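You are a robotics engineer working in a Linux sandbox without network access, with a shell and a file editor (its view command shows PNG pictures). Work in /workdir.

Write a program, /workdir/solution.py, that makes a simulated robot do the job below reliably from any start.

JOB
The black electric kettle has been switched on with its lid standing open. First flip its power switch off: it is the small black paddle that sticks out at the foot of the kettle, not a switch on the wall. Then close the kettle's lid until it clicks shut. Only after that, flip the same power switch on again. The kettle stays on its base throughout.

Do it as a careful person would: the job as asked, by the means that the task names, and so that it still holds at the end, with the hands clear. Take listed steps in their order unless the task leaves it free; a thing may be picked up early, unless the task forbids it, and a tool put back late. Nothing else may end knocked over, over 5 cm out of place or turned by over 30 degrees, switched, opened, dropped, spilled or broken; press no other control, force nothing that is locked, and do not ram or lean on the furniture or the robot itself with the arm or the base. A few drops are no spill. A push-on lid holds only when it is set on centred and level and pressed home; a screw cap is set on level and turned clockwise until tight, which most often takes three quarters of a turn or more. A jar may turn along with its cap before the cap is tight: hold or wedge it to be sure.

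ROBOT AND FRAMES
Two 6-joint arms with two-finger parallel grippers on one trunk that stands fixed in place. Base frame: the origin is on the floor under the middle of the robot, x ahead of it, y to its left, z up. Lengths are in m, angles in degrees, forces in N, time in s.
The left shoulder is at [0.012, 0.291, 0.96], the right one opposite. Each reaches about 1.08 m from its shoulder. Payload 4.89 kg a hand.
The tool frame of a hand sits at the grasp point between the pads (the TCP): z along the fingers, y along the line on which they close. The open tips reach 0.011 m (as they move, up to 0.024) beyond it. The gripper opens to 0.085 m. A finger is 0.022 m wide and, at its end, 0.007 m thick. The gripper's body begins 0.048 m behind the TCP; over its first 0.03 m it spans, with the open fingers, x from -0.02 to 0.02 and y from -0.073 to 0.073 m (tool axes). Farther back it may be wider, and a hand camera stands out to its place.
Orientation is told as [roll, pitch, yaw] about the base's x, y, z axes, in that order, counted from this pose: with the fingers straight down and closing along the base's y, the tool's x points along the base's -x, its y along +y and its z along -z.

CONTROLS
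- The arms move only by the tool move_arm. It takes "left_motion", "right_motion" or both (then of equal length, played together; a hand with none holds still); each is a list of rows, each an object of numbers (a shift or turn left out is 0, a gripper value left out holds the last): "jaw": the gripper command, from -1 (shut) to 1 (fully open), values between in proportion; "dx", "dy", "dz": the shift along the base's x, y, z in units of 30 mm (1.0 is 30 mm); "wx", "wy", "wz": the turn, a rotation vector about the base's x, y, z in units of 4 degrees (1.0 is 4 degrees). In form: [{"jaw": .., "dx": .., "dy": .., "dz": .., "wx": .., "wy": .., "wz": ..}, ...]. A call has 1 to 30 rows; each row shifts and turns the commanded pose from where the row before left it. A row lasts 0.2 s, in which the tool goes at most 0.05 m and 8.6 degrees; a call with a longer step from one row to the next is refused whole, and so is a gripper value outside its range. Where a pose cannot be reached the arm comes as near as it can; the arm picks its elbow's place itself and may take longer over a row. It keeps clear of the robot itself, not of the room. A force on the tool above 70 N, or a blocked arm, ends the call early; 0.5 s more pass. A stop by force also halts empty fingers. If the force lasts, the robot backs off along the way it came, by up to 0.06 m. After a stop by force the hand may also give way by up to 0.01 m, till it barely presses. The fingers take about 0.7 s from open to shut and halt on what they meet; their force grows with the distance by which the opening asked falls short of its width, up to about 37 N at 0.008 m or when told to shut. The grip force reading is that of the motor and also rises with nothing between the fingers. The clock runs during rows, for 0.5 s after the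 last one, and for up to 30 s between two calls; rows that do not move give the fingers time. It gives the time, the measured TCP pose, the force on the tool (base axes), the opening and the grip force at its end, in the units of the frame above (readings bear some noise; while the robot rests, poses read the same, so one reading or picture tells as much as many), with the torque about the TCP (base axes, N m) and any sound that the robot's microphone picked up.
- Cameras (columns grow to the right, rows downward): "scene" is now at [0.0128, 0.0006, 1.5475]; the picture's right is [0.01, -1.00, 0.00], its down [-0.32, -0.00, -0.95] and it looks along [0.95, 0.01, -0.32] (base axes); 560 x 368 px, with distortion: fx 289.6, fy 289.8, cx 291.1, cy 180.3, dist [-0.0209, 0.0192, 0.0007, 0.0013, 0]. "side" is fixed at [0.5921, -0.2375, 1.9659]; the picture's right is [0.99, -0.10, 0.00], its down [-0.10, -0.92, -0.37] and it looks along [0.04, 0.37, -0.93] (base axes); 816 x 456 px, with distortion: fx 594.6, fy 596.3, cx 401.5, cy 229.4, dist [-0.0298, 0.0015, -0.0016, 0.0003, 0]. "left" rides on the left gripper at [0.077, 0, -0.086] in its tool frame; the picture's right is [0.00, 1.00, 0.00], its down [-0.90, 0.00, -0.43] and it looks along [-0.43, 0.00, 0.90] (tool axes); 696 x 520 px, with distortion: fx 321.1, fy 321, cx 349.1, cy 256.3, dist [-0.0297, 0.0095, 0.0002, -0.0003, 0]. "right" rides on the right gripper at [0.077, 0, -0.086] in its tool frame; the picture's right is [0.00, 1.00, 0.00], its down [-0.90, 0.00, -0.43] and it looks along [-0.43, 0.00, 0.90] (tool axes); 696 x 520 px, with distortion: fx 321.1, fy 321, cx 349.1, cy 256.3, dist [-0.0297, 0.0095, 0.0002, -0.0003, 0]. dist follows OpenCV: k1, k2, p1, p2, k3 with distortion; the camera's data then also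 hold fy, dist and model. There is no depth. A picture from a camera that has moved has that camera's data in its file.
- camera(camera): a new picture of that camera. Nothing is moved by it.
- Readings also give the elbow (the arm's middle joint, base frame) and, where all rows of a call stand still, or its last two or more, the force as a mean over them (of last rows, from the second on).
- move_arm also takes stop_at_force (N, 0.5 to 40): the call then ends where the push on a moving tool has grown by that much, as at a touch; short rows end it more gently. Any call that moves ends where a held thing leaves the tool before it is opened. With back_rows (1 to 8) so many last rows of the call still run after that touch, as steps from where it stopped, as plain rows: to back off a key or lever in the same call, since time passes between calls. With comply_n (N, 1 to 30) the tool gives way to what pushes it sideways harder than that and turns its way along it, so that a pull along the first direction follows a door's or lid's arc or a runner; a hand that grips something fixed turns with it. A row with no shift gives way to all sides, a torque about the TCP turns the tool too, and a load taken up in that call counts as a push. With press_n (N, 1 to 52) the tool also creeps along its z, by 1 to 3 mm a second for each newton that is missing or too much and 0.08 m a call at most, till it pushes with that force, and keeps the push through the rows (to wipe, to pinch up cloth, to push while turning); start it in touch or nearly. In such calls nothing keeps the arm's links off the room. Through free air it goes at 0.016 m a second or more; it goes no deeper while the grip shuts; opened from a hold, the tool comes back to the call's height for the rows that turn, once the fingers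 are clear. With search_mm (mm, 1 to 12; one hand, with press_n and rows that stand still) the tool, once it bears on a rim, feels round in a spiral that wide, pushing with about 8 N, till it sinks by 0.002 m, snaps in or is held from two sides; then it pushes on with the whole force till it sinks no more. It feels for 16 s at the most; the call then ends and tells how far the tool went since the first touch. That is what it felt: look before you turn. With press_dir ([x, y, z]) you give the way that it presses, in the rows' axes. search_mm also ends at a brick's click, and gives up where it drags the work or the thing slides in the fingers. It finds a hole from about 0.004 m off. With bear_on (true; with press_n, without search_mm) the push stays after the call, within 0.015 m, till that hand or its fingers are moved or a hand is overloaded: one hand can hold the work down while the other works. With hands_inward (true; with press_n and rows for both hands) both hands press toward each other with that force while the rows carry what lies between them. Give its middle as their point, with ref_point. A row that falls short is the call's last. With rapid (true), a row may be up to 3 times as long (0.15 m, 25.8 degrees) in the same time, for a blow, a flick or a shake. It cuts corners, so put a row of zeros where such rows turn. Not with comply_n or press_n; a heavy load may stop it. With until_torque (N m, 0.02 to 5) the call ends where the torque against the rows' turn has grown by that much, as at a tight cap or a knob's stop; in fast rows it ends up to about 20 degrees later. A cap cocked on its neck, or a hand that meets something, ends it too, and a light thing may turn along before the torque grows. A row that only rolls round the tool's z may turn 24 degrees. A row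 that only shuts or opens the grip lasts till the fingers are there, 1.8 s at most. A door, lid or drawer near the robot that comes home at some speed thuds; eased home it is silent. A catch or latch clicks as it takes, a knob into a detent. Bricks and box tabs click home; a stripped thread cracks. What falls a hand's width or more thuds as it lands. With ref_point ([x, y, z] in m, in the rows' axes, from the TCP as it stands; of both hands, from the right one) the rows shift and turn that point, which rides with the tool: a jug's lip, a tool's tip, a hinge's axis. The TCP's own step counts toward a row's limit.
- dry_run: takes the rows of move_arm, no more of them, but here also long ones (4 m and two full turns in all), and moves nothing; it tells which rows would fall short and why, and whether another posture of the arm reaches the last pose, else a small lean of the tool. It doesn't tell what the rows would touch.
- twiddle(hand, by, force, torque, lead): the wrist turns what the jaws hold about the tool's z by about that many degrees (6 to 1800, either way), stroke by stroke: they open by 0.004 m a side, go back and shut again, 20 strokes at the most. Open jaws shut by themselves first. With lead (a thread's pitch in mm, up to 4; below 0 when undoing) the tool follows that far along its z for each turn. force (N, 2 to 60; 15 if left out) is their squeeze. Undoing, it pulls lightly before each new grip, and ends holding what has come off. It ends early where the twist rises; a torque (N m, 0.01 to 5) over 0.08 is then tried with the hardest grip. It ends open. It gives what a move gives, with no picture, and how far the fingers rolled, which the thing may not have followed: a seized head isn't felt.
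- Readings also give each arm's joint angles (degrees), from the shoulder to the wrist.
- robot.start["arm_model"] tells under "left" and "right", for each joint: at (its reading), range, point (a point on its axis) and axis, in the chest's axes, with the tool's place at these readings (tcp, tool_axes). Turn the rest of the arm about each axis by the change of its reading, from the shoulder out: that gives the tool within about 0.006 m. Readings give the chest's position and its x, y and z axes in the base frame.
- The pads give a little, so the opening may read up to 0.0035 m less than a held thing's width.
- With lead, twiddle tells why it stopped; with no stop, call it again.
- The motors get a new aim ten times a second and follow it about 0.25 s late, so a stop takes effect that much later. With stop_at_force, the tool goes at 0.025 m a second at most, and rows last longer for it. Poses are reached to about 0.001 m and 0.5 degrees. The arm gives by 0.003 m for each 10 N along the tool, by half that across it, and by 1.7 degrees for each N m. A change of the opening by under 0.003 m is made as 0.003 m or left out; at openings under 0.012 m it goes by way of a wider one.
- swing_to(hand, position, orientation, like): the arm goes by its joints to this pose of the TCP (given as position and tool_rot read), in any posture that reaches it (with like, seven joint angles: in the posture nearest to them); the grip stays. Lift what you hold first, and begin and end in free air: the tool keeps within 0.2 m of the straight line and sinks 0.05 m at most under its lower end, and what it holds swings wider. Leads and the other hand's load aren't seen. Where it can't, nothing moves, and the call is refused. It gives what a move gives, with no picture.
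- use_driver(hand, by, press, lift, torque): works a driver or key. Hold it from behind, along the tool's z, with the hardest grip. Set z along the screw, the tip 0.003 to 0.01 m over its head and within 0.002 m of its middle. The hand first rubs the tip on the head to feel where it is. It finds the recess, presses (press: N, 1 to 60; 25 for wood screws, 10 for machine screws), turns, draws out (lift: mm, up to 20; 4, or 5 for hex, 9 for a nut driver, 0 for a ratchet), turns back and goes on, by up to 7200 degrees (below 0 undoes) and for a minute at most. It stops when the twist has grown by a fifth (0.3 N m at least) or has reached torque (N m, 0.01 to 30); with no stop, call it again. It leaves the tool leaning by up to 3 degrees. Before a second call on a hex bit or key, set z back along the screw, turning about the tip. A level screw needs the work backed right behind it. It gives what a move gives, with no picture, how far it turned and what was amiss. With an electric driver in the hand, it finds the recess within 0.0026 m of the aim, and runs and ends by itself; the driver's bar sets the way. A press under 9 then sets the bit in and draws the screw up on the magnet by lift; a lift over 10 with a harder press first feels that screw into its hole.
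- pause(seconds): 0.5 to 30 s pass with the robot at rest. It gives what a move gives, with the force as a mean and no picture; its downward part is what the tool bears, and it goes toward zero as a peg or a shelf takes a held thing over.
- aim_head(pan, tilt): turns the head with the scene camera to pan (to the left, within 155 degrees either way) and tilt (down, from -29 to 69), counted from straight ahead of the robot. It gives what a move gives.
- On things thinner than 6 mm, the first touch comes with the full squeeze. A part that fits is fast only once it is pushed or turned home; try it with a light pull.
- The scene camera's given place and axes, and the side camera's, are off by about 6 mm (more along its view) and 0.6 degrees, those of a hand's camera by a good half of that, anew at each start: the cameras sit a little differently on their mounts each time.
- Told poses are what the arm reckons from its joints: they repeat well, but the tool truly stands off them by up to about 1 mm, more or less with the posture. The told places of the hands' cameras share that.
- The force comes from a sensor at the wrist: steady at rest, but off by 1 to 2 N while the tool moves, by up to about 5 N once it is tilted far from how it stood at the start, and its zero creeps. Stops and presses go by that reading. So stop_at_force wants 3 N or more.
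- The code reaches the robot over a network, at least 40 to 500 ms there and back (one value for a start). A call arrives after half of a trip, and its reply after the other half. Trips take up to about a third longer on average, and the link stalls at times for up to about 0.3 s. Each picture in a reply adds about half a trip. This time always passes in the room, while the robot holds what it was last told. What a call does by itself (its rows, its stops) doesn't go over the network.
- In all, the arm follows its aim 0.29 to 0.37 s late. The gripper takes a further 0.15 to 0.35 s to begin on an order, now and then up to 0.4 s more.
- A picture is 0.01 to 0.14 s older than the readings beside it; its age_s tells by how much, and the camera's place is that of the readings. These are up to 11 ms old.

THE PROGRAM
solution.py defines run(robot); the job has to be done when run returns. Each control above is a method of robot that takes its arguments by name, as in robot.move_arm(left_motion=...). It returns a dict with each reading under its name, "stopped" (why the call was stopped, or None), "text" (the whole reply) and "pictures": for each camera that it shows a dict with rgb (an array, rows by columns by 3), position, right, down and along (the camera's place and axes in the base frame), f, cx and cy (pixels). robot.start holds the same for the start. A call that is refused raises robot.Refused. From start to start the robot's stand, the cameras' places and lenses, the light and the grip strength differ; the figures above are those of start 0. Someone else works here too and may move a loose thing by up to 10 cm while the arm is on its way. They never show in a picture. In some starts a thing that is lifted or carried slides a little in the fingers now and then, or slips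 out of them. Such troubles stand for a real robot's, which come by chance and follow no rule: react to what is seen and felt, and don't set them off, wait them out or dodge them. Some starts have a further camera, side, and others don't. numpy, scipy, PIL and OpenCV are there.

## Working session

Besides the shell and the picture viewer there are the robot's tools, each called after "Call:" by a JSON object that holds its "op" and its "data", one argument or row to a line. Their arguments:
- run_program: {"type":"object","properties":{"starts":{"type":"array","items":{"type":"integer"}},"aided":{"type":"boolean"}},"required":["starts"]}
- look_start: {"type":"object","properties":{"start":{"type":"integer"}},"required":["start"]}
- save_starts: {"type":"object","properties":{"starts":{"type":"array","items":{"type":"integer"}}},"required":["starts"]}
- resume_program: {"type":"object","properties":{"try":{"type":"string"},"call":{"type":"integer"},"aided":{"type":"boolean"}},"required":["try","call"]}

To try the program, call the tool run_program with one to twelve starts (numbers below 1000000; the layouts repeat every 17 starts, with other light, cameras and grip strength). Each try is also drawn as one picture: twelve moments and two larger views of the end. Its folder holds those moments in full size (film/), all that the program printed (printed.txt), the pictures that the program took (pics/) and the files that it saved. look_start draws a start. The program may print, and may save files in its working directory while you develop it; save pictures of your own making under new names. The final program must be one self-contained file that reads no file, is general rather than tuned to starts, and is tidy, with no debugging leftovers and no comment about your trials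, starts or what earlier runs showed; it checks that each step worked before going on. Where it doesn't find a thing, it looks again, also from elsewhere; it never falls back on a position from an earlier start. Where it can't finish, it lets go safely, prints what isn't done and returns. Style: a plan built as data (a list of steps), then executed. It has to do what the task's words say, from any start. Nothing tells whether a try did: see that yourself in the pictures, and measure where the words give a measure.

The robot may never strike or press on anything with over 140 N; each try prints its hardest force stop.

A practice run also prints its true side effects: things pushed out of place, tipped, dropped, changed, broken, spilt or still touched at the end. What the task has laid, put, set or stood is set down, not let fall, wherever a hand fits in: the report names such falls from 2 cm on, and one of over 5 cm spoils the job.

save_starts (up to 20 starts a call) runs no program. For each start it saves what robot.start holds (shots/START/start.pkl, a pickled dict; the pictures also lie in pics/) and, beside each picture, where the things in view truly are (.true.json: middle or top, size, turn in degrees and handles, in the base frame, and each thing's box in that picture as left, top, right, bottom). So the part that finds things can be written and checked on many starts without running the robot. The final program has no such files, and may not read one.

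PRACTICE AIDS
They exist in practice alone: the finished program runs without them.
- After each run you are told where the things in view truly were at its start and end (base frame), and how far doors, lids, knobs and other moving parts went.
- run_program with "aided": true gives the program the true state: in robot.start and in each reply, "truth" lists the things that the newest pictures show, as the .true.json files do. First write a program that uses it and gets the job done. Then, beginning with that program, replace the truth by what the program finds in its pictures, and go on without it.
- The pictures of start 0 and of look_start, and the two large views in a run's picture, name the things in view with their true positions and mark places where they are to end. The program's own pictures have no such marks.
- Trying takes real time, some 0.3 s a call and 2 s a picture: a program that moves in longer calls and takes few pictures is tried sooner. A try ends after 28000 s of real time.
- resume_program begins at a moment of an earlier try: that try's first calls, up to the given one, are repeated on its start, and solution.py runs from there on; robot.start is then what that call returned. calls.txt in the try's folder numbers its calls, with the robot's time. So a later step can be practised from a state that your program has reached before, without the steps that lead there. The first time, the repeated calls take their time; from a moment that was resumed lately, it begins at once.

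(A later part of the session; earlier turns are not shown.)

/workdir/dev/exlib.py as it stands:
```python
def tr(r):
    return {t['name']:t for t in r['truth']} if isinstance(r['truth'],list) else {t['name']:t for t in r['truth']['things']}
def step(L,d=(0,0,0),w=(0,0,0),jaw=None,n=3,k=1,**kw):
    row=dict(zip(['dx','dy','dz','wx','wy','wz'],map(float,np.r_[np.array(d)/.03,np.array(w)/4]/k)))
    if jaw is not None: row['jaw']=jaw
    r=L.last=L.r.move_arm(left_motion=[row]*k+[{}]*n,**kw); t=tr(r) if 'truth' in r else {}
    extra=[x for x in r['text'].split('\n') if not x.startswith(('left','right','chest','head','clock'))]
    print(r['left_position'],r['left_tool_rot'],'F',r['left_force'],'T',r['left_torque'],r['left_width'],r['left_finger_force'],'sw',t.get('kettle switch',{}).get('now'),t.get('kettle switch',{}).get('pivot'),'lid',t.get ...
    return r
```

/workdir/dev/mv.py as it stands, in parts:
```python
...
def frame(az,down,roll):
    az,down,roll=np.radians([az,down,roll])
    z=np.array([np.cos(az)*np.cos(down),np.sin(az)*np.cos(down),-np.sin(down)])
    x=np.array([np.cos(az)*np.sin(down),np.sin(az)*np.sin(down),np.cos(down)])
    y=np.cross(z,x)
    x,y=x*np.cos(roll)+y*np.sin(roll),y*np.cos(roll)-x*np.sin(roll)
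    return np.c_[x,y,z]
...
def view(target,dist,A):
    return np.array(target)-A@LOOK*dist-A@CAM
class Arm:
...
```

View /workdir/pics/m5.png

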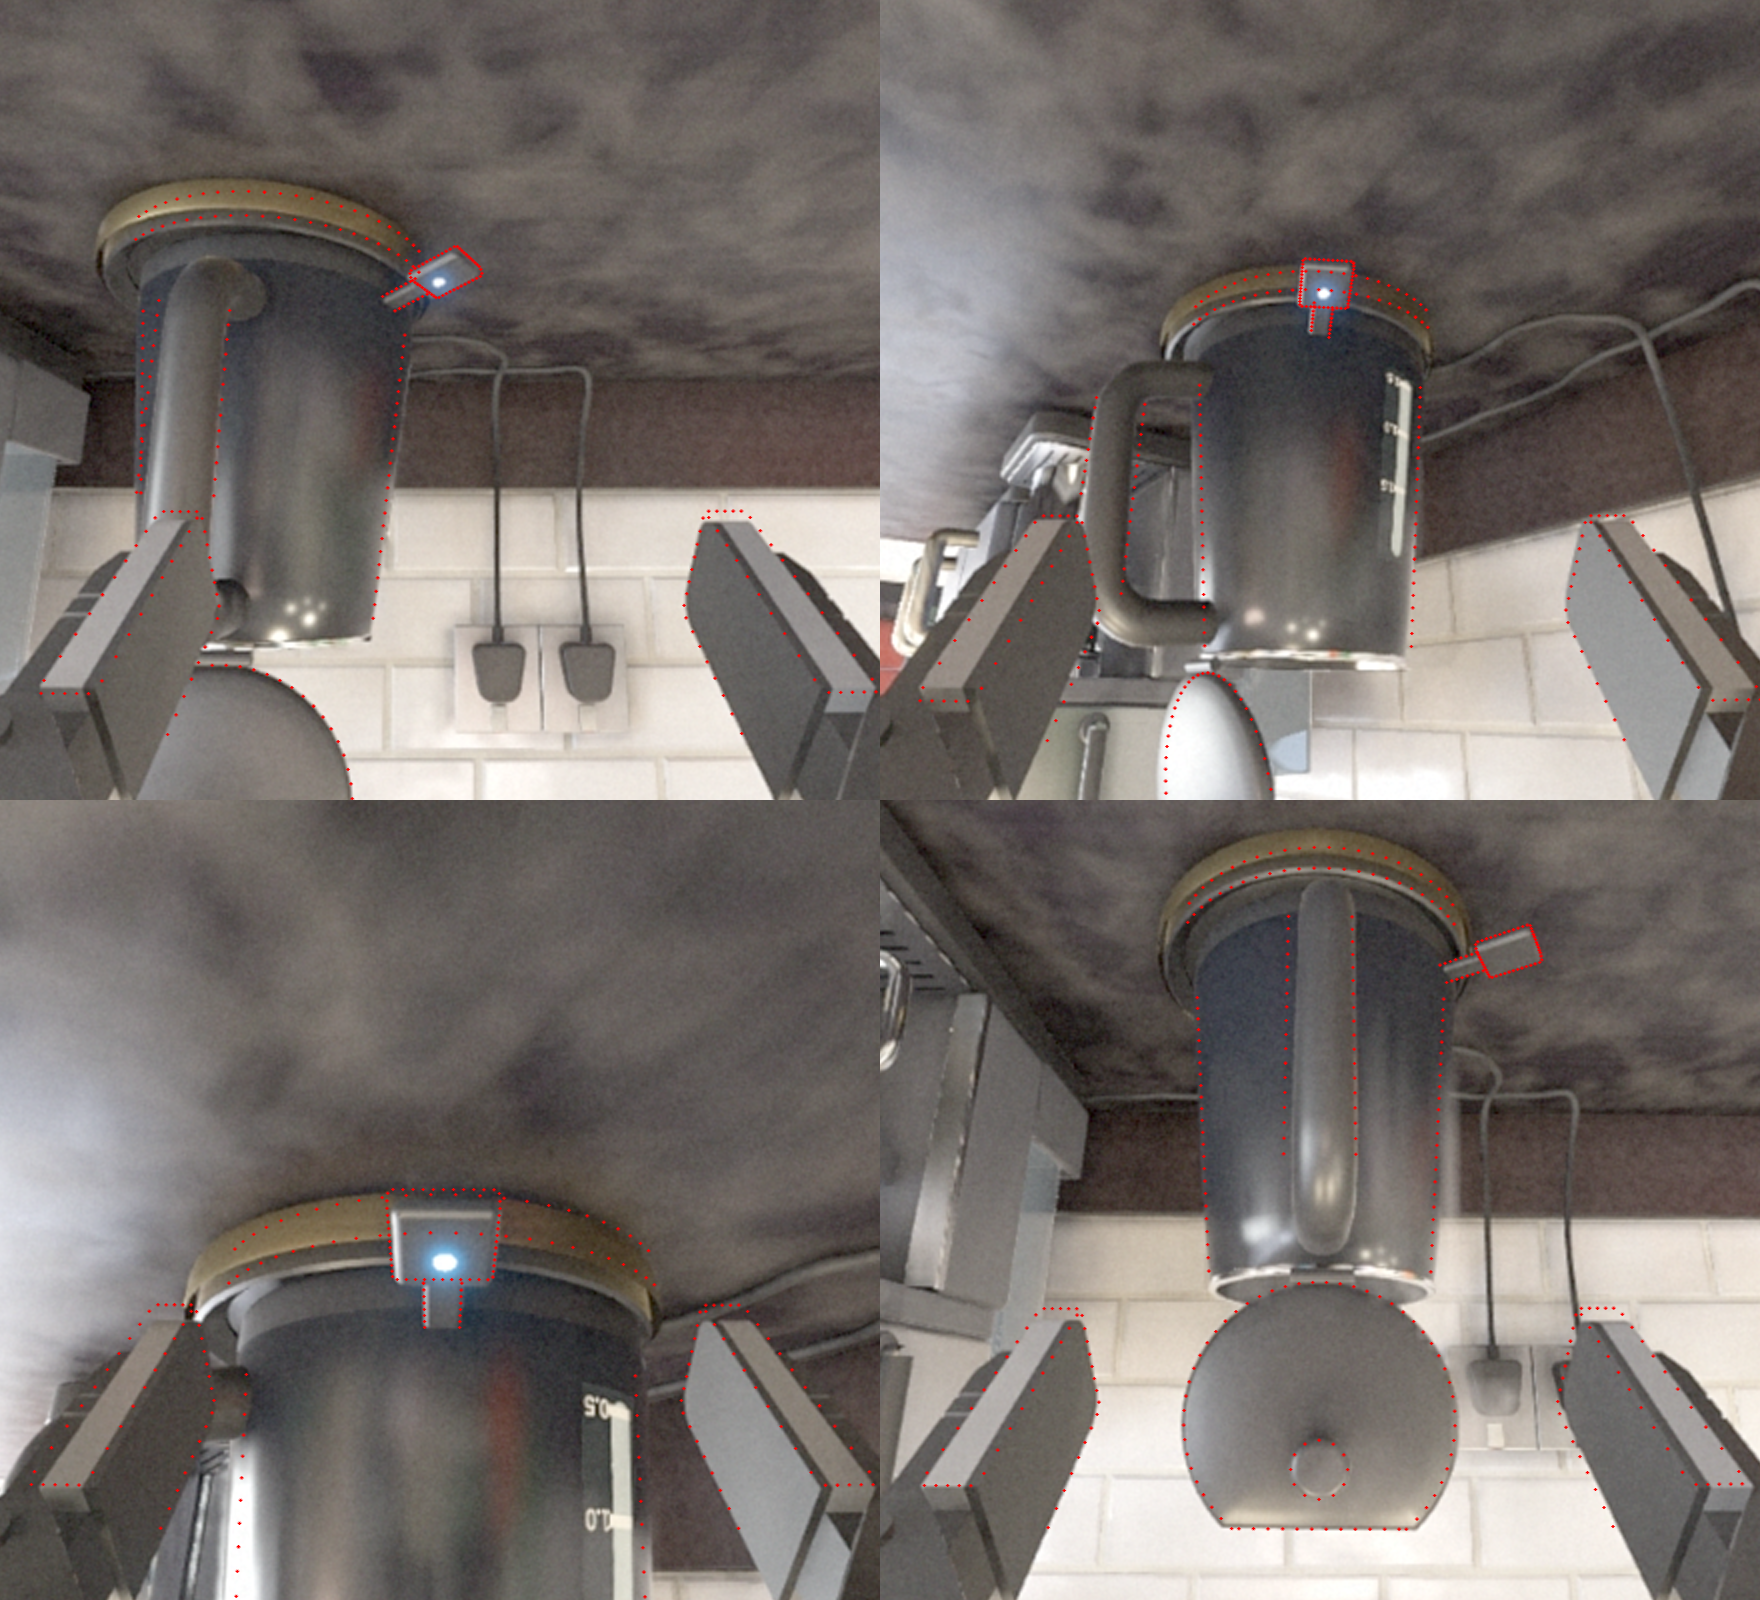

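```bash
cd /workdir && ls && ls dev runs && cat dev/p1_head.py dev/p2_see.py
```

```text
dev
pics
runs
shots
solution.py
start0
dev:
ex1.py
ex2.py
ex3.py
ex4.py
ex5.py
ex6.py
ex7.py
ex8.py
exlib.py
geo.py
kin.py
mont.py
mv.py
p1_head.py
p2_see.py
t_lamp.py
t_over.py

runs:
002_start1
004_start0
005_start0
006_start0
007_start0
008_start1
008_start2
009_start1
010_start1
011_start1
011_start2
011_start3
"""Switch the kettle off, click its lid shut, and switch it on again.

The kettle is found by the lamp on its paddle and measured by fitting a model of its outline to
pictures of the left hand's camera. The left hand pinches the paddle and turns it about its pivot;
it tips the lid over with the fingertips and presses it home. Lengths are in m, angles in degrees.
"""
import itertools
from collections import namedtuple

import cv2
import numpy as np
from scipy.spatial.transform import Rotation

UP = np.array([0.0, 0.0, 1.0])

# The kettle's shape. Its frame has the origin on its axis at the worktop's level and x towards
# the spout.
BASE_RADIUS, BASE_LEVELS = 0.0895, (0.002, 0.015)
BODY_FOOT, BODY_TOP = (0.035, 0.075), (0.205, 0.059)        # height, radius
HANDLE_OUT, HANDLE_LEVELS, HANDLE_RADIUS = 0.127, (0.075, 0.185), 0.013
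HINGE = np.array([-0.0645, 0.0, 0.215])
LID_MIDDLE, LID_RADIUS, LID_LENGTH, LID_LEVEL = 0.060, 0.058, 0.105, 0.0
KNOB_TOP, KNOB_RADIUS = np.array([0.075, 0.0, 0.025]), 0.011   # in the lid's frame
LID_OPEN, LID_SHUT = 82.0, 0.0
PADDLE_BEARING, PIVOT_OUT, PIVOT_LEVEL = 120.0, 0.0745, 0.039
PLATE_SPAN, PLATE_WIDTH, PLATE_THICKNESS, STEM_WIDTH = (0.027, 0.055), 0.026, 0.005, 0.010
LAMP = np.array([0.037, 0.0, 0.003])                           # in the paddle's frame
LAMP_RADIUS = 0.003
SWITCH_ON, SWITCH_OFF = 14.0, 0.0                              # the paddle's droop

# The gripper, in its tool frame.
PAD_HALF_WIDTH, PAD_THICKNESS, PAD_SPAN = 0.011, 0.007, (-0.0265, 0.011)   # fully open
FULL_OPENING = 0.085
CAMERA_PLACE, CAMERA_LOOK = np.array([0.077, 0.0, -0.086]), np.array([-0.43, 0.0, 0.903])


class NotDone(Exception):
    """A step can't be finished."""


# ---------------------------------------------------------------------------------------- geometry

def unit(vectors):
    return vectors / np.linalg.norm(vectors, axis=-1, keepdims=True)


def turn(axis, degrees):
    return Rotation.from_euler(axis, degrees, degrees=True).as_matrix()


def heading(vector):
    return np.degrees(np.arctan2(vector[1], vector[0]))


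class Frame(namedtuple("Frame", "origin axes")):
    """A place and three axes (as columns)."""

    def point(self, local):
        return self.origin + np.asarray(local) @ self.axes.T

    def child(self, frame):
        return Frame(self.point(frame.origin), self.axes @ frame.axes)


def lid_frame(angle):
    """The lid in the kettle's frame: x from the hinge to the front edge, z out of its top."""
    return Frame(HINGE, turn("y", -angle))


def paddle_frame(droop):
    """The paddle in the kettle's frame: x from the pivot to its end, y along the pivot."""
    bearing = turn("z", PADDLE_BEARING)
    return Frame(bearing @ [PIVOT_OUT, 0.0, PIVOT_LEVEL], bearing @ turn("y", droop))


# ---------------------------------------------------------------------------------------- pictures

# A fit is a vector: the kettle's place and yaw, how far its base lies off its axis, and the
# error of the hand camera's mounting (shift in m and turn in radians, in the camera's axes).
PLACE, YAW, BASE_SHIFT, MOUNT_SHIFT, MOUNT_TURN = slice(0, 3), 3, slice(4, 6), slice(6, 9), slice(9, 12)
FIT_SIZE = 12
EDGE_BINS = 8


def kettle_frame(fit):
    return Frame(fit[PLACE], turn("z", fit[YAW]))


class View:
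    """A picture with its camera; tool is given for the left hand's, taken with open fingers."""

    def __init__(self, picture, tool=None):
        self.rgb = np.asarray(picture["rgb"], np.float32)
        self.eye = np.asarray(picture["position"], float)
        self.axes = np.array([picture["right"], picture["down"], picture["along"]], float)
        self.focal = np.array([picture["f"], picture.get("fy", picture["f"])])
        self.centre = np.array([picture["cx"], picture["cy"]])
        self.lens = np.asarray(picture.get("dist", np.zeros(5)), float)
        self.tool = tool
        if tool is not None:
            self.shade = cv2.GaussianBlur(np.log(self.rgb + 15.0), (0, 0), 0.9)
        self._edge_maps = None

    def project(self, points, fits=np.zeros(FIT_SIZE)):
        """Pixels of points (..., N, 3), with the mounting error of fits (..., FIT_SIZE)."""
        q = (points - self.eye) @ self.axes.T - fits[..., None, MOUNT_SHIFT]
        q = q + np.cross(fits[..., None, MOUNT_TURN], q)
        depth = np.maximum(q[..., 2], 0.01)
        x, y = q[..., 0] / depth, q[..., 1] / depth
        k1, k2, p1, p2, k3 = self.lens
        r2 = np.minimum(x * x + y * y, 4.0)
        radial = 1 + r2 * (k1 + r2 * (k2 + r2 * k3))
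        bent = np.stack([x * radial + 2 * p1 * x * y + p2 * (r2 + 2 * x * x),
                         y * radial + 2 * p2 * x * y + p1 * (r2 + 2 * y * y)], -1)
        return bent * self.focal + self.centre

    def rays(self, pixels):
        plain = (np.reshape(pixels, (-1, 1, 2)) - self.centre) / self.focal
        plain = cv2.undistortPoints(plain, np.eye(3), self.lens).reshape(-1, 2)
        return unit(np.c_[plain, np.ones(len(plain))] @ self.axes)

    def holds(self, pixels, margin=0):
        size = np.array(self.rgb.shape[1::-1])
        return np.all((pixels >= margin) & (pixels <= size - 1 - margin), axis=-1)

    def edge_maps(self):
        """For each direction, how much more of an edge there is at a pixel than round about."""
        if self._edge_maps is None:
            gx, gy = (cv2.Sobel(self.shade, cv2.CV_32F, *d, scale=1 / 8) for d in ((1, 0), (0, 1)))
            xx, yy, xy = (cv2.transform(p, np.ones((1, 3))) for p in (gx * gx, gy * gy, gx * gy))
            scale = 1 / (xx + yy + 0.05 ** 2)
            maps = []
            for angle in np.arange(EDGE_BINS) * np.pi / EDGE_BINS:
                c, s = float(np.cos(angle)), float(np.sin(angle))
                edge = ((c * c * xx + s * s * yy + 2 * c * s * xy) * scale) ** 3
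                maps.append(cv2.GaussianBlur(edge, (0, 0), 1.5) - cv2.blur(edge, (21, 21)))
            self._edge_maps = np.array(maps)
        return self._edge_maps


# ---------------------------------------------------------------------------------------- the lamp

def bright_spots(rgb, radius, count):
    """Pixels and contrasts of the most distinct lone bright dots that have a blue glow."""
    size = 2 * radius + 1
    light = cv2.GaussianBlur(rgb[..., 1] + rgb[..., 2], (0, 0), radius / 6) / 2
    around = cv2.dilate(light, cv2.circle(np.zeros((size, size), np.uint8), (radius, radius), radius, 1))
    contrast = (light - around) / (around + 25)
    blue = rgb[..., 2] - rgb[..., 0]
    glow = cv2.GaussianBlur(blue, (0, 0), 0.6 * radius) - cv2.blur(blue, (4 * size + 1,) * 2)
    peak = contrast == cv2.dilate(contrast, np.ones((size, size), np.uint8))
    rows, columns = np.nonzero(peak & (contrast > 0.3) & (glow > 1.0))
    best = np.argsort(-contrast[rows, columns])[:count]
    return np.c_[columns, rows][best].astype(float), contrast[rows, columns][best]


def lamp_near(view, point, slack, fit):
    """The pixel of the lit lamp within slack of the point, or None."""
    scale = view.focal[0] / np.linalg.norm(point - view.eye)
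    expected = view.project(point[None], fit)[0]
    if not view.holds(expected):
        return None
    radius = int(max(4, round(2 * LAMP_RADIUS * scale)))
    half = int(slack * scale) + 5 * radius
    corner = np.maximum(expected.astype(int) - half, 0)
    patch = view.rgb[corner[1]:corner[1] + 2 * half, corner[0]:corner[0] + 2 * half]
    for spot in bright_spots(patch, radius, 5)[0]:
        if np.linalg.norm(spot + corner - expected) <= slack * scale:
            core = cv2.getRectSubPix(patch[..., 1].copy(), (2 * radius + 1,) * 2, tuple(spot))
            mass = cv2.moments(np.maximum(core - (core.max() + np.median(core)) / 2, 0))
            return spot + corner + np.array([mass["m10"], mass["m01"]]) / mass["m00"] - radius
    return None


def meeting_point(eyes, rays):
    across = np.eye(3) - rays[:, :, None] * rays[:, None, :]
    return np.linalg.lstsq(across.sum(0), np.einsum("nij,nj->i", across, eyes), rcond=None)[0]


def lamp_candidates(views):
    """Places at which three views or more agree on a lamp, the most distinct first."""
    spots = [bright_spots(view.rgb, 4, 8) for view in views]
    seen = [(view.eye, view.rays(pixels), contrasts)
            for view, (pixels, contrasts) in zip(views, spots) if len(pixels)]
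    found = {}
    for (eye_a, rays_a, _), (eye_b, rays_b, _) in itertools.combinations(seen, 2):
        for pair in itertools.product(rays_a, rays_b):
            point = meeting_point(np.array([eye_a, eye_b]), np.array(pair))
            agreeing = []
            for number, (eye, rays, _) in enumerate(seen):
                alignment = rays @ unit(point - eye)
                if alignment.max() > np.cos(np.radians(2.5)):
                    agreeing.append((number, int(alignment.argmax())))
            if len(agreeing) >= 3:
                found[tuple(agreeing)] = sum(seen[n][2][k] for n, k in agreeing)
    return [meeting_point(np.array([seen[n][0] for n, _ in agreeing]),
                          np.array([seen[n][1][k] for n, k in agreeing]))
            for agreeing in sorted(found, key=found.get, reverse=True)]


# ------------------------------------------------------------------------------------- the outline

# Points on the expected edges, a second point a little farther along each edge, and the part's name.
Outline = namedtuple("Outline", "points ahead parts")


def line(start, end, count):
    shares = (np.arange(count)[:, None] + 0.5) / count
    start, end = np.asarray(start, float), np.asarray(end, float)
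    points = start + shares * (end - start)
    return points, points + 0.001 * unit(end - start)


def arc(centre, radius, first, last, count):
    """Part of a circle about z."""
    angles = np.radians(np.linspace(first, last, count))
    return tuple(centre + radius * np.c_[np.cos(a), np.sin(a), 0 * a] for a in (angles, angles + 0.01))


def tube_sides(start, end, radii, eye, count):
    """The two lines along which a tube or cone ends, seen from the eye."""
    along = unit(np.subtract(end, start))
    sides = []
    for sign in (-1, 1):
        ends = []
        for centre, radius in zip(np.array([start, end]), radii):
            to_eye = eye - centre - along * ((eye - centre) @ along)
            share = min(radius / np.linalg.norm(to_eye), 0.9)
            outward = share * unit(to_eye) + sign * np.sqrt(1 - share ** 2) * np.cross(along, unit(to_eye))
            ends.append(centre + radius * outward)
        sides.append(line(*ends, count))
    return sides


def box_sides(low, high, eye, count):
    """The edges of a box that lie between a face towards the eye and a face away from it."""
    bounds = np.array([low, high], float)
    facing = np.array([eye < bounds[0], eye > bounds[1]])
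    sides = []
    for along, (i, j) in itertools.product(range(3), itertools.product((0, 1), repeat=2)):
        a, b = (along + 1) % 3, (along + 2) % 3
        if facing[i, a] != facing[j, b]:
            ends = bounds.copy()
            ends[:, a], ends[:, b] = bounds[i, a], bounds[j, b]
            sides.append((along, line(*ends, max(1, int(count * np.ptp(ends[:, along]) / np.ptp(bounds, axis=0).max())))))
    return sides


def gather(curves):
    """An Outline from (name, frame, (points, ahead)) entries."""
    return Outline(np.vstack([frame.point(curve[0]) for _, frame, curve in curves]),
                   np.vstack([frame.point(curve[1]) for _, frame, curve in curves]),
                   np.concatenate([[name] * len(curve[0]) for name, _, curve in curves]))


def kettle_outline(eye, lid_angle, droop):
    """The kettle's edges as an eye sees them, all in the kettle's frame."""
    plain, lid, paddle = Frame(np.zeros(3), np.eye(3)), lid_frame(lid_angle), paddle_frame(droop)
    front = heading(eye)
    curves = [("base", plain, arc(UP * level, BASE_RADIUS, front - 55, front + 55, 24)) for level in BASE_LEVELS]
    curves += [("body", plain, side) for side in tube_sides(
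        UP * BODY_FOOT[0], UP * BODY_TOP[0], (BODY_FOOT[1], BODY_TOP[1]), eye, 24)]
    grip = [[-HANDLE_OUT, 0.0, level] for level in HANDLE_LEVELS]
    curves += [("handle", plain, side) for side in tube_sides(*grip, (HANDLE_RADIUS,) * 2, eye, 18)]

    cut = np.degrees(np.arccos((LID_LENGTH - LID_MIDDLE) / LID_RADIUS))
    chord = LID_RADIUS * np.sin(np.radians(cut))
    curves += [("lid", lid, arc([LID_MIDDLE, 0.0, LID_LEVEL], LID_RADIUS, cut, 360 - cut, 48)),
               ("lid", lid, line([LID_LENGTH, -chord, LID_LEVEL], [LID_LENGTH, chord, LID_LEVEL], 12)),
               ("knob", lid, arc(KNOB_TOP, KNOB_RADIUS, 0, 330, 12))]

    paddle_eye = (eye - paddle.origin) @ paddle.axes
    plate = np.array([0.0, PLATE_WIDTH, PLATE_THICKNESS]) / 2
    stem = np.array([0.0, STEM_WIDTH, PLATE_THICKNESS]) / 2
    inner, outer = ([reach, 0.0, 0.0] for reach in PLATE_SPAN)
    curves += [("paddle", paddle, side) for _, side in box_sides(inner - plate, outer + plate, paddle_eye, 12)]
    curves += [("paddle", paddle, side) for along, side in box_sides([0.003, 0, 0] - stem, inner + stem, paddle_eye, 8)
               if along == 0]
    return gather(curves)


def finger_outline(tool):
    """The edges of the open fingers' pads, in the base frame."""
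    root, tip = PAD_SPAN
    curves = []
    for sign in (-1, 1):
        inner, outer = sign * FULL_OPENING / 2, sign * (FULL_OPENING / 2 + PAD_THICKNESS)
        corners = [[-PAD_HALF_WIDTH, inner, root + 0.01], [-PAD_HALF_WIDTH, inner, tip], [PAD_HALF_WIDTH, inner, tip],
                   [PAD_HALF_WIDTH, outer, tip], [PAD_HALF_WIDTH, outer, root], [PAD_HALF_WIDTH, inner, root],
                   [PAD_HALF_WIDTH, inner, tip]]
        curves += [("finger", tool, line(start, end, count))
                   for start, end, count in zip(corners, corners[1:], (8, 8, 5, 10, 5, 10))]
    return gather(curves)


def behind_gripper(view, pixels, fit):
    """Which pixels the open gripper covers."""
    inner = FULL_OPENING / 2
    boxes = [[(-0.012, 0.012), (sign * (inner - 0.001), sign * (inner + 0.014)), (-0.03, 0.013)] for sign in (-1, 1)]
    boxes += [[(-0.018, 0.018), (sign * (inner - 0.003), sign * 0.08), (-0.055, -0.02)] for sign in (-1, 1)]
    boxes += [[(-0.02, 0.02), (-0.073, 0.073), (-0.07, -0.046)]]
    covered = np.zeros(view.rgb.shape[:2], np.uint8)
    for box in boxes:
        corners = view.project(view.tool.point(list(itertools.product(*box))), fit)
        cv2.fillConvexPoly(covered, cv2.convexHull(corners.astype(np.int32)), 1)
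    column, row = np.clip(pixels, 0, np.array(covered.shape[::-1]) - 1).astype(int).T
    return covered[row, column] > 0


def outline_in(view, fit, lid_angle, droop):
    """The kettle's outline as far as this view shows it."""
    kettle = kettle_frame(fit)
    outline = kettle_outline((view.eye - kettle.origin) @ kettle.axes, lid_angle, droop)
    pixels = to_pixels(view, outline.points, outline.parts, fit)
    shown = view.holds(pixels, 4) & ~behind_gripper(view, pixels, fit)
    return Outline(*(field[shown] for field in outline))


def to_pixels(view, points, parts, fits):
    """Where outline points fall in the view, for one fit or for a row of them."""
    yaw = np.radians(fits[..., YAW, None])
    x, y, z = points.T
    placed = np.stack([np.cos(yaw) * x - np.sin(yaw) * y, np.sin(yaw) * x + np.cos(yaw) * y, z + 0 * yaw], -1)
    placed += fits[..., None, PLACE]
    placed[..., parts == "base", :2] += fits[..., None, BASE_SHIFT]
    placed[..., parts == "finger", :] = points[parts == "finger"]
    return view.project(placed, fits)


def pixels_and_normals(view, outline, fit):
    pixels = to_pixels(view, outline.points, outline.parts, fit)
    along = unit(to_pixels(view, outline.ahead, outline.parts, fit) - pixels + 1e-9)
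    return pixels, along[:, ::-1] * [1, -1]


def agreement(view, outline, fits):
    """How well the outline lies on the view's edges for each of a row of like fits."""
    normals = pixels_and_normals(view, outline, fits.mean(0))[1]
    bins = np.round(np.arctan2(normals[:, 1], normals[:, 0]) / np.pi * EDGE_BINS).astype(int) % EDGE_BINS
    pixels = np.round(to_pixels(view, outline.points, outline.parts, fits)).astype(int)
    inside = view.holds(pixels)
    pixels[~inside] = 0
    return (view.edge_maps()[bins, pixels[..., 1], pixels[..., 0]] * inside).sum(-1)


def nearest_edges(view, pixels, normals, reach):
    """For each outline pixel, the way along its normal to the likeliest edge and that edge's weight (0 to 1)."""
    steps = np.arange(-reach - 1, reach + 1.1, 0.5)
    profiles = 0
    for aside in (-1.5, 0, 1.5):
        probes = ((pixels + aside * normals[:, ::-1] * [1, -1])[:, None] + steps[:, None] * normals[:, None])
        profiles = profiles + cv2.remap(view.shade, probes.astype(np.float32), None, cv2.INTER_LINEAR,
                                        borderMode=cv2.BORDER_REPLICATE) / 3
    slope = np.linalg.norm(profiles[:, 2:] - profiles[:, :-2], axis=-1)
    left, middle, right = slope[:, :-2], slope[:, 1:-1], slope[:, 2:]
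    weight = middle ** 2 / (middle ** 2 + 0.05 ** 2) * ((middle >= left) & (middle > right))
    offsets = steps[2:-2] + 0.25 * (right - left) / np.maximum(2 * middle - left - right, 1e-6)
    best = np.argmax(weight * np.exp(-(steps[2:-2] / reach) ** 2), axis=1)[:, None]
    weight = np.take_along_axis(weight, best, 1)[:, 0]
    return np.where(weight > 0, np.take_along_axis(offsets, best, 1)[:, 0], 0.0), weight
```

```bash
cd /workdir && cat dev/mv.py dev/exlib.py dev/ex5.py dev/ex8.py dev/t_over.py dev/t_lamp.py
```

```text
import numpy as np, pickle
from scipy.spatial.transform import Rotation as Rot
R0=np.diag([-1.,1,-1])
def frame(az,down,roll):
    az,down,roll=np.radians([az,down,roll])
    z=np.array([np.cos(az)*np.cos(down),np.sin(az)*np.cos(down),-np.sin(down)])
    x=np.array([np.cos(az)*np.sin(down),np.sin(az)*np.sin(down),np.cos(down)])
    y=np.cross(z,x)
    x,y=x*np.cos(roll)+y*np.sin(roll),y*np.cos(roll)-x*np.sin(roll)
    return np.c_[x,y,z]
CAM=np.array([.077,0,-.086]); LOOK=np.array([-.43,0,.903])
def view(target,dist,A):
    return np.array(target)-A@LOOK*dist-A@CAM
class Arm:
    def __init__(s,robot,hand): s.r=robot; s.h=hand; s.last=robot.start
    def pose(s): return np.array(s.last[s.h+'_position']),Rot.from_euler('xyz',s.last[s.h+'_tool_rot'],degrees=True).as_matrix()@R0
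    def rows(s,P,A,jaw=None,step=.04,turn=8):
        p,a=s.pose(); d=np.array(P)-p; w=np.degrees(Rot.from_matrix((a if A is None else A)@a.T).as_rotvec())
        n=int(max(1,np.ceil(np.linalg.norm(d)/step),np.ceil(np.linalg.norm(w)/turn)))
        row=dict(zip(['dx','dy','dz','wx','wy','wz'],map(float,np.r_[d/n/.03,w/n/4])))
        if jaw is not None: row['jaw']=jaw
        return [row]*n
    def go(s,P,A=None,jaw=None,step=.04,turn=8,**kw):
        rows=s.rows(P,A,jaw,step,turn)
        for i in range(0,len(rows),30):
            s.last=s.r.move_arm(**{s.h+'_motion':rows[i:i+30]},**kw)
            if s.last['stopped']: break
        l=s.last; h=s.h
        print('go',np.round(P,4),'->',l[h+'_position'],l[h+'_tool_rot'],'F',l[h+'_force'],'q',l[h+'_joint angles'],'w',l[h+'_width'],l['stopped'],list(l.get('pictures',{})),[t for t in l['text'].split('\n') if 'sound' in t or 'hear' in t])
        return l
def tr(r):
    return {t['name']:t for t in r['truth']} if isinstance(r['truth'],list) else {t['name']:t for t in r['truth']['things']}
def step(L,d=(0,0,0),w=(0,0,0),jaw=None,n=3,k=1,**kw):
    row=dict(zip(['dx','dy','dz','wx','wy','wz'],map(float,np.r_[np.array(d)/.03,np.array(w)/4]/k)))
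    if jaw is not None: row['jaw']=jaw
    r=L.last=L.r.move_arm(left_motion=[row]*k+[{}]*n,**kw); t=tr(r) if 'truth' in r else {}
    extra=[x for x in r['text'].split('\n') if not x.startswith(('left','right','chest','head','clock'))]
    print(r['left_position'],r['left_tool_rot'],'F',r['left_force'],'T',r['left_torque'],r['left_width'],r['left_finger_force'],'sw',t.get('kettle switch',{}).get('now'),t.get('kettle switch',{}).get('pivot'),'lid',t.get('kettle lid',{}).get('now'),t.get('kettle lid',{}).get('pivot'),extra,[k for k in r if 'sound' in k])
    return r
Z=np.array([0,0,1.])
def run(robot):
    L=Arm(robot,'left'); Rr=Arm(robot,'right'); shots=[]
    def go(P,A=None,jaw=None,step=.04,turn=8,still=2,**kw):
        rows=L.rows(P,A,jaw,step,turn)+[{}]*still
        r=L.last=robot.move_arm(left_motion=rows,**kw); note(r); return r
    def note(r):
        t=tr(r); ex=[x[:60] for x in r['text'].split('\n') if not x.startswith(('left','right','chest','head','clock'))]
        print(r['clock'],r['left_position'],'F',r['left_force'],r['left_width'],'sw',t.get('kettle switch',{}).get('now'),t.get('kettle switch',{}).get('pivot'),'lid',t.get('kettle lid',{}).get('now'),ex)
    def pic(tag):
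        r=robot.camera(camera='left'); shots.append(dict(tag=tag,cam=r['pictures']['left'],truth=tr(r),pose=L.pose(),width=L.last['left_width'])); return tr(r)
    t0=tr(robot.start)
    L.last=robot.move_arm(right_motion=Rr.rows([.30,-.42,1.33],None))
    go([.45,.22,1.25],frame(-12,55,180)); pic('s1')
    go([.47,.02,1.20],frame(0,55,180)); t=pic('s2')
    pv=np.array(t['kettle switch']['pivot']); u=np.array([-.5,.866,0]); ax=np.cross(u,Z)
    lamp=pv+u*.037-Z*.007
    tgt=lamp+Z*.07
    A=frame(0,40,180); go(view(tgt,.32,A),A); pic('k1')
    A=frame(-55,50,180); go(view(tgt,.32,A),A); pic('k2')
    def flip(a0,a1,tag):
        t=tr(L.last); pv=np.array(t['kettle switch']['pivot'])
        A=frame(-60,69-a0,180)
        P=pv+.044*(u*np.cos(np.radians(a0))-Z*np.sin(np.radians(a0)))-A[:,2]*.010
        go(P-A[:,2]*.13,A,jaw=1); pic(tag+'_far')
        go(P-A[:,2]*.05,A); pic(tag+'_near')
        go(P-A[:,2]*.03,A,jaw=.1)
        go(P,A,stop_at_force=5,step=.005); pic(tag+'_at')
        step(L,jaw=-.3); step(L,jaw=-1)
        step(L,w=ax*(a0-a1),k=7,ref_point=list(pv-L.pose()[0]))
        step(L,jaw=.1)
        p,a=L.pose(); go(p-a[:,2]*.05,a); go(p-a[:,2]*.07,a,jaw=1); pic(tag+'_after')
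    flip(14,0,'off')
    H=np.array(tr(L.last)['kettle lid']['pivot']) if 'kettle lid' in tr(L.last) else pv+[-.028,-.064,.176]; f=np.array([1.,0,0])
    def pose(phi,rho=.078):
        A=frame(0,np.interp(phi,[10,100],[50,28]),180)
        return H+rho*(f*np.cos(np.radians(phi))+Z*np.sin(np.radians(phi)))-A[:,2]*.02,A
    C=H+f*.06-Z*.05
    A=frame(-50,48,180); go(view(C,.36,A),A); pic('lid_side')
    A=frame(0,42,180); go(view(C,.36,A),A); pic('lid_front')
    P,A=pose(110)
    go(P-f*.08,A,jaw=.2); pic('lid_near')
    go(P,A)
    rows=[]; p,a=L.pose()
    for phi in range(105,20,-5):
        P,A=pose(phi); rows.append(dict(zip(['dx','dy','dz','wx','wy','wz'],map(float,np.r_[(P-p)/.03,np.degrees(Rot.from_matrix(A@a.T).as_rotvec())/4])))); p,a=P,A
    L.last=robot.move_arm(left_motion=rows,stop_at_force=6); note(L.last)
    go(p-Z*.04,a,step=.002,stop_at_force=4,still=0); step(L)
    for i in range(10):
        r=step(L,-Z*.0015)
        if 'click' in r['text'] or r['left_force'][2]>30: break
    step(L,Z*.03,k=3); step(L,[-.1,0,.02],k=4)
    A=frame(0,42,180); go(view(C,.36,A),A,jaw=1); pic('shut_front')
    A=frame(-50,48,180); go(view(C,.36,A),A); pic('shut_side')
    flip(0,14,'on')
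    A=frame(-50,48,180); go(view(C,.40,A),A); pic('end')
    t=tr(L.last)
    for k in t:
        if k in t0 and 'centre' in t[k] and np.linalg.norm(np.subtract(t[k]['centre'],t0[k]['centre']))>.003: print('moved',k,t0[k]['centre'],t[k]['centre'])
    pickle.dump(shots,open('shots.pkl','wb'))
Z=np.array([0,0,1.])
def run(robot):
    L=Arm(robot,'left'); Rr=Arm(robot,'right')
    def go(P,A=None,jaw=None,step=.048,turn=8.4,still=0,**kw):
        rows=L.rows(P,A,jaw,step,turn)+[{}]*still
        r=L.last=robot.move_arm(left_motion=rows,**kw); return r
    pv=np.array(tr(robot.start)['kettle switch']['pivot']); H=np.array(tr(robot.start)['kettle lid']['pivot']); u=np.array([-.5,.866,0]); ax=np.cross(u,Z)
    def flip(a0,a1):
        A=frame(-60,69-a0,180)
        P=pv+.044*(u*np.cos(np.radians(a0))-Z*np.sin(np.radians(a0)))-A[:,2]*.010
        go(P-A[:,2]*.06,A,jaw=.1)
        go(P,A,step=.02)
        step(L,jaw=-1,n=0)
        t=step(L,w=ax*(a0-a1),k=2,n=0,ref_point=list(pv-L.pose()[0]))['clock']
        step(L,jaw=.1,n=0)
        p,a=L.pose(); go(p-a[:,2]*.10,a); return t
    toff=flip(14,0)
    L.last=robot.move_arm(right_motion=Rr.rows([.30,-.42,1.33],None))
    f=np.array([1.,0,0])
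    def pose(phi,rho=.078):
        A=frame(0,np.interp(phi,[10,100],[50,28]),180)
        return H+rho*(f*np.cos(np.radians(phi))+Z*np.sin(np.radians(phi)))-A[:,2]*.02,A
    C=H+f*.06-Z*.05
    A=frame(-50,48,180); go(view(C,.36,A),A)
    P,A=pose(110)
    go(P-f*.08,A,jaw=.2); go(P,A)
    rows=[]; p,a=L.pose()
    for phi in range(105,20,-5):
        P,A=pose(phi); rows.append(dict(zip(['dx','dy','dz','wx','wy','wz'],map(float,np.r_[(P-p)/.03,np.degrees(Rot.from_matrix(A@a.T).as_rotvec())/4])))); p,a=P,A
    L.last=robot.move_arm(left_motion=rows,stop_at_force=6)
    go(p-Z*.04,a,step=.002,stop_at_force=4)
    for i in range(14):
        r=step(L,-Z*.002,n=1)
        if 'click' in r['text'] or r['left_force'][2]>35: break
    fl=r['left_force']
    step(L,Z*.03,k=2,n=0); step(L,[-.1,0,.02],k=3,n=0)
    A=frame(-50,48,180); go(view(C,.36,A),A)
    t0=flip(0,14); r=L.last
    while tr(r)['kettle switch']['now']>7 and r['clock']-t0<400:
        r=robot.pause(seconds=.5 if r['clock']-t0<30 else 3)
    print('RESULT off at',toff,'on at',t0,'stayed on for',round(r['clock']-t0,1),'lid force',fl)
import sys,pickle
exec(open('p1_head.py').read()+open('p2_see.py').read())
from mont import mont
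def draw(view,outs,fit,crop=None):
    im=(255*(view.rgb[:,:,::-1]/255)**.6).astype(np.uint8); im=cv2.resize(im,None,fx=2,fy=2,interpolation=cv2.INTER_CUBIC)
    for o in outs:
        for p in to_pixels(view,o.points,o.parts,fit): cv2.circle(im,tuple(np.round((p*2+.5)*8).astype(int)),8,(0,0,255),-1,cv2.LINE_AA,3)
    return im if crop is None else im[crop[1]*2:crop[3]*2,crop[0]*2:crop[2]*2]
def grid(fit,**ax):
    idx=[int(k[1:]) for k in ax]; G=np.array(list(itertools.product(*ax.values()))); F=np.tile(fit,(len(G),1)); F[:,idx]+=G; return F
def truefit(sh):
    t=sh['truth']; fit=np.zeros(12); fit[:3]=np.array(t['kettle switch']['pivot'])-paddle_frame(0).origin
    return fit,t['kettle lid']['now'],t['kettle switch']['now']
if __name__=='__main__':
    s={x['tag']:x for x in pickle.load(open('../runs/008_start2/shots.pkl','rb'))}
    ims=[]
    for tag in ('k1','k2','off_near','lid_front','shut_front','shut_side'):
        sh=s[tag]; v=View(sh['cam'],Frame(*sh['pose'])); fit,lid,sw=truefit(sh)
        F=grid(fit,i6=np.arange(-9,9.1)/1e3,i7=np.arange(-9,9.1)/1e3,i8=np.arange(-8,8.1,2)/1e3); fo=finger_outline(v.tool)
        a=agreement(v,fo,F); fit=F[a.argmax()]; print(tag,fit[6:9]*1000,a.max())
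        ims.append(draw(v,[outline_in(v,fit,lid,sw),fo],fit,(130,50,570,450)))
    mont(ims[:4],'../pics/m5.png',2)
from geo import *
import os,time,itertools
np.set_printoptions(precision=3,suppress=True,linewidth=200)
def spots(rgb,radius=4,count=6):
    img=rgb.astype(np.float32)
    light=cv2.GaussianBlur(img[...,1]+img[...,2],(0,0),radius/6)/2
    ring=cv2.circle(np.zeros((2*radius+1,)*2,np.uint8),(radius,radius),radius,1)
    around=cv2.dilate(light,ring)
    score=(light-around)/(around+25)
    blue=img[...,2]-img[...,0]
    tint=cv2.GaussianBlur(blue,(0,0),radius*.6)-cv2.blur(blue,(8*radius+1,)*2)
    peak=(score==cv2.dilate(score,np.ones((2*radius+1,)*2,np.uint8)))&(score>.25)
    v,u=np.nonzero(peak); o=np.argsort(-score[v,u])[:count]
    return [(u[i],v[i],score[v[i],u[i]],tint[v[i],u[i]]) for i in o]
for i in sorted(int(x) for x in os.listdir('../shots')):
    s=pickle.load(open(f'../shots/{i}/start.pkl','rb'))
    t={x['name']:x for x in json.load(open(f'../shots/{i}/pics/000_scene.true.json'))['things']}
    lamp=np.array(t['kettle switch']['centre'])+[0,0,.003]
    out=[];t0=time.process_time();obs=[]
    for c in ('scene','left','right','side'):
        p=s['pictures'][c]; uv=proj(p,lamp)[0]; sp=spots(p['rgb'],count=20)
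        k=[j for j,x in enumerate(sp) if np.hypot(*(uv-x[:2]))<14]
        if k: obs.append((p,np.array(sp[k[0]][:2],float)))
        oth=[x for j,x in enumerate(sp) if j not in k[:1]]
        out.append((f'#{k[0]} {sp[k[0]][2]:.2f} t{sp[k[0]][3]:4.1f}' if k else '   none     ')+(f' /{len(oth):2d} {oth[0][2]:.2f} t{max(x[3] for x in oth):4.1f}' if oth else ' / 0           '))
    print(f'{i:6d}',' | '.join(out),(tri(obs[:3])[0]-lamp)*1000,round(time.process_time()-t0,2))
```

```bash
cd /workdir && cat > dev/ex9.py <<'EOF'
Z=np.array([0,0,1.])
def run(robot):
    L=Arm(robot,'left'); Rr=Arm(robot,'right'); shots=[]
    rng=np.random.default_rng(int(abs(robot.start['left_position'][2]*1e4+robot.start['left_position'][1]*1e5)))
    def go(P,A=None,jaw=None,step=.048,turn=8.4,still=0,**kw):
        rows=L.rows(P,A,jaw,step,turn)+[{}]*still
        r=L.last=robot.move_arm(left_motion=rows,**kw); return r
    def pic(tag):
        r=robot.camera(camera='left'); shots.append(dict(tag=tag,cam=r['pictures']['left'],truth=tr(r),pose=L.pose(),width=L.last['left_width'])); return tr(r)
    t0=tr(robot.start)
    pv=np.array(t0['kettle switch']['pivot']); H=np.array(t0['kettle lid']['pivot']); u=np.array([-.5,.866,0]); ax=np.cross(u,Z)
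    lamp=pv+u*.037-Z*.007
    A=frame(-20,45,180); go(view(lamp+Z*.07+rng.normal(0,.015,3),.32,A),A,still=1); pic('k1')
    def flip(a0,a1,tag):
        A=frame(-60,69-a0,180)
        P=pv+.044*(u*np.cos(np.radians(a0))-Z*np.sin(np.radians(a0)))-A[:,2]*.010
        go(P-A[:,2]*.06+rng.normal(0,.003,3),A,still=1); pic(tag+'_near')
        go(P,A,jaw=.1,step=.02,stop_at_force=5)
        step(L,jaw=-1,n=0)
        t=step(L,w=ax*(a0-a1),k=2,n=0,ref_point=list(pv-L.pose()[0]))['clock']
        step(L,jaw=.1,n=0)
        p,a=L.pose(); go(p-a[:,2]*.06,a,jaw=1,still=2); pic(tag+'_after'); return t
    toff=flip(14,0,'off')
    A=frame(-55,50,180); go(view(lamp+Z*.07,.32,A),A,still=1); pic('k2')
    L.last=robot.move_arm(right_motion=Rr.rows([.30,-.42,1.33],None))
    f=np.array([1.,0,0])
    def pose(phi,rho=.078):
        A=frame(0,np.interp(phi,[10,100],[50,28]),180)
        return H+rho*(f*np.cos(np.radians(phi))+Z*np.sin(np.radians(phi)))-A[:,2]*.02,A
    C=H+f*.06-Z*.05
    A=frame(-50,48,180); go(view(C,.36,A),A,still=1); pic('lid_side')
    A=frame(0,42,180); go(view(C,.36,A),A,still=1); pic('lid_front')
    P,A=pose(110)
    go(P-f*.08,A,jaw=.2); go(P,A)
    rows=[]; p,a=L.pose()
    for phi in range(105,20,-5):
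        P,A=pose(phi); rows.append(dict(zip(['dx','dy','dz','wx','wy','wz'],map(float,np.r_[(P-p)/.03,np.degrees(Rot.from_matrix(A@a.T).as_rotvec())/4])))); p,a=P,A
    L.last=robot.move_arm(left_motion=rows,stop_at_force=6)
    go(p-Z*.04,a,step=.002,stop_at_force=4)
    for i in range(14):
        r=step(L,-Z*.002,n=2)
        if 'click' in r['text'] or r['left_force'][2]>35: break
    fl=r['left_force']
    step(L,Z*.03,k=2,n=0); step(L,[-.1,0,.02],k=3,n=0)
    A=frame(0,42,180); go(view(C,.36,A),A,jaw=1,still=1); pic('shut_front')
    A=frame(-50,48,180); go(view(C,.36,A),A,still=1); pic('shut_side')
    A=frame(-20,45,180); go(view(lamp+Z*.07,.32,A),A,still=1); pic('k3')
    t1=flip(0,14,'on')
    A=frame(-55,50,180); r=go(view(lamp+Z*.07,.32,A),A); pic('end')
    while tr(r)['kettle switch']['now']>7 and r['clock']-t1<100:
        r=robot.pause(seconds=.5 if r['clock']-t1<30 else 3)
    print('RESULT off at',toff,'on at',t1,'stayed on for',round(r['clock']-t1,1),'budget',round(toff+r['clock']-t1-(t1-toff)/75,1),'lid force',fl)
    pickle.dump(shots,open('shots.pkl','wb'))
EOF
cat dev/mv.py dev/exlib.py dev/ex9.py > solution.py
```

```text
(no output)
```

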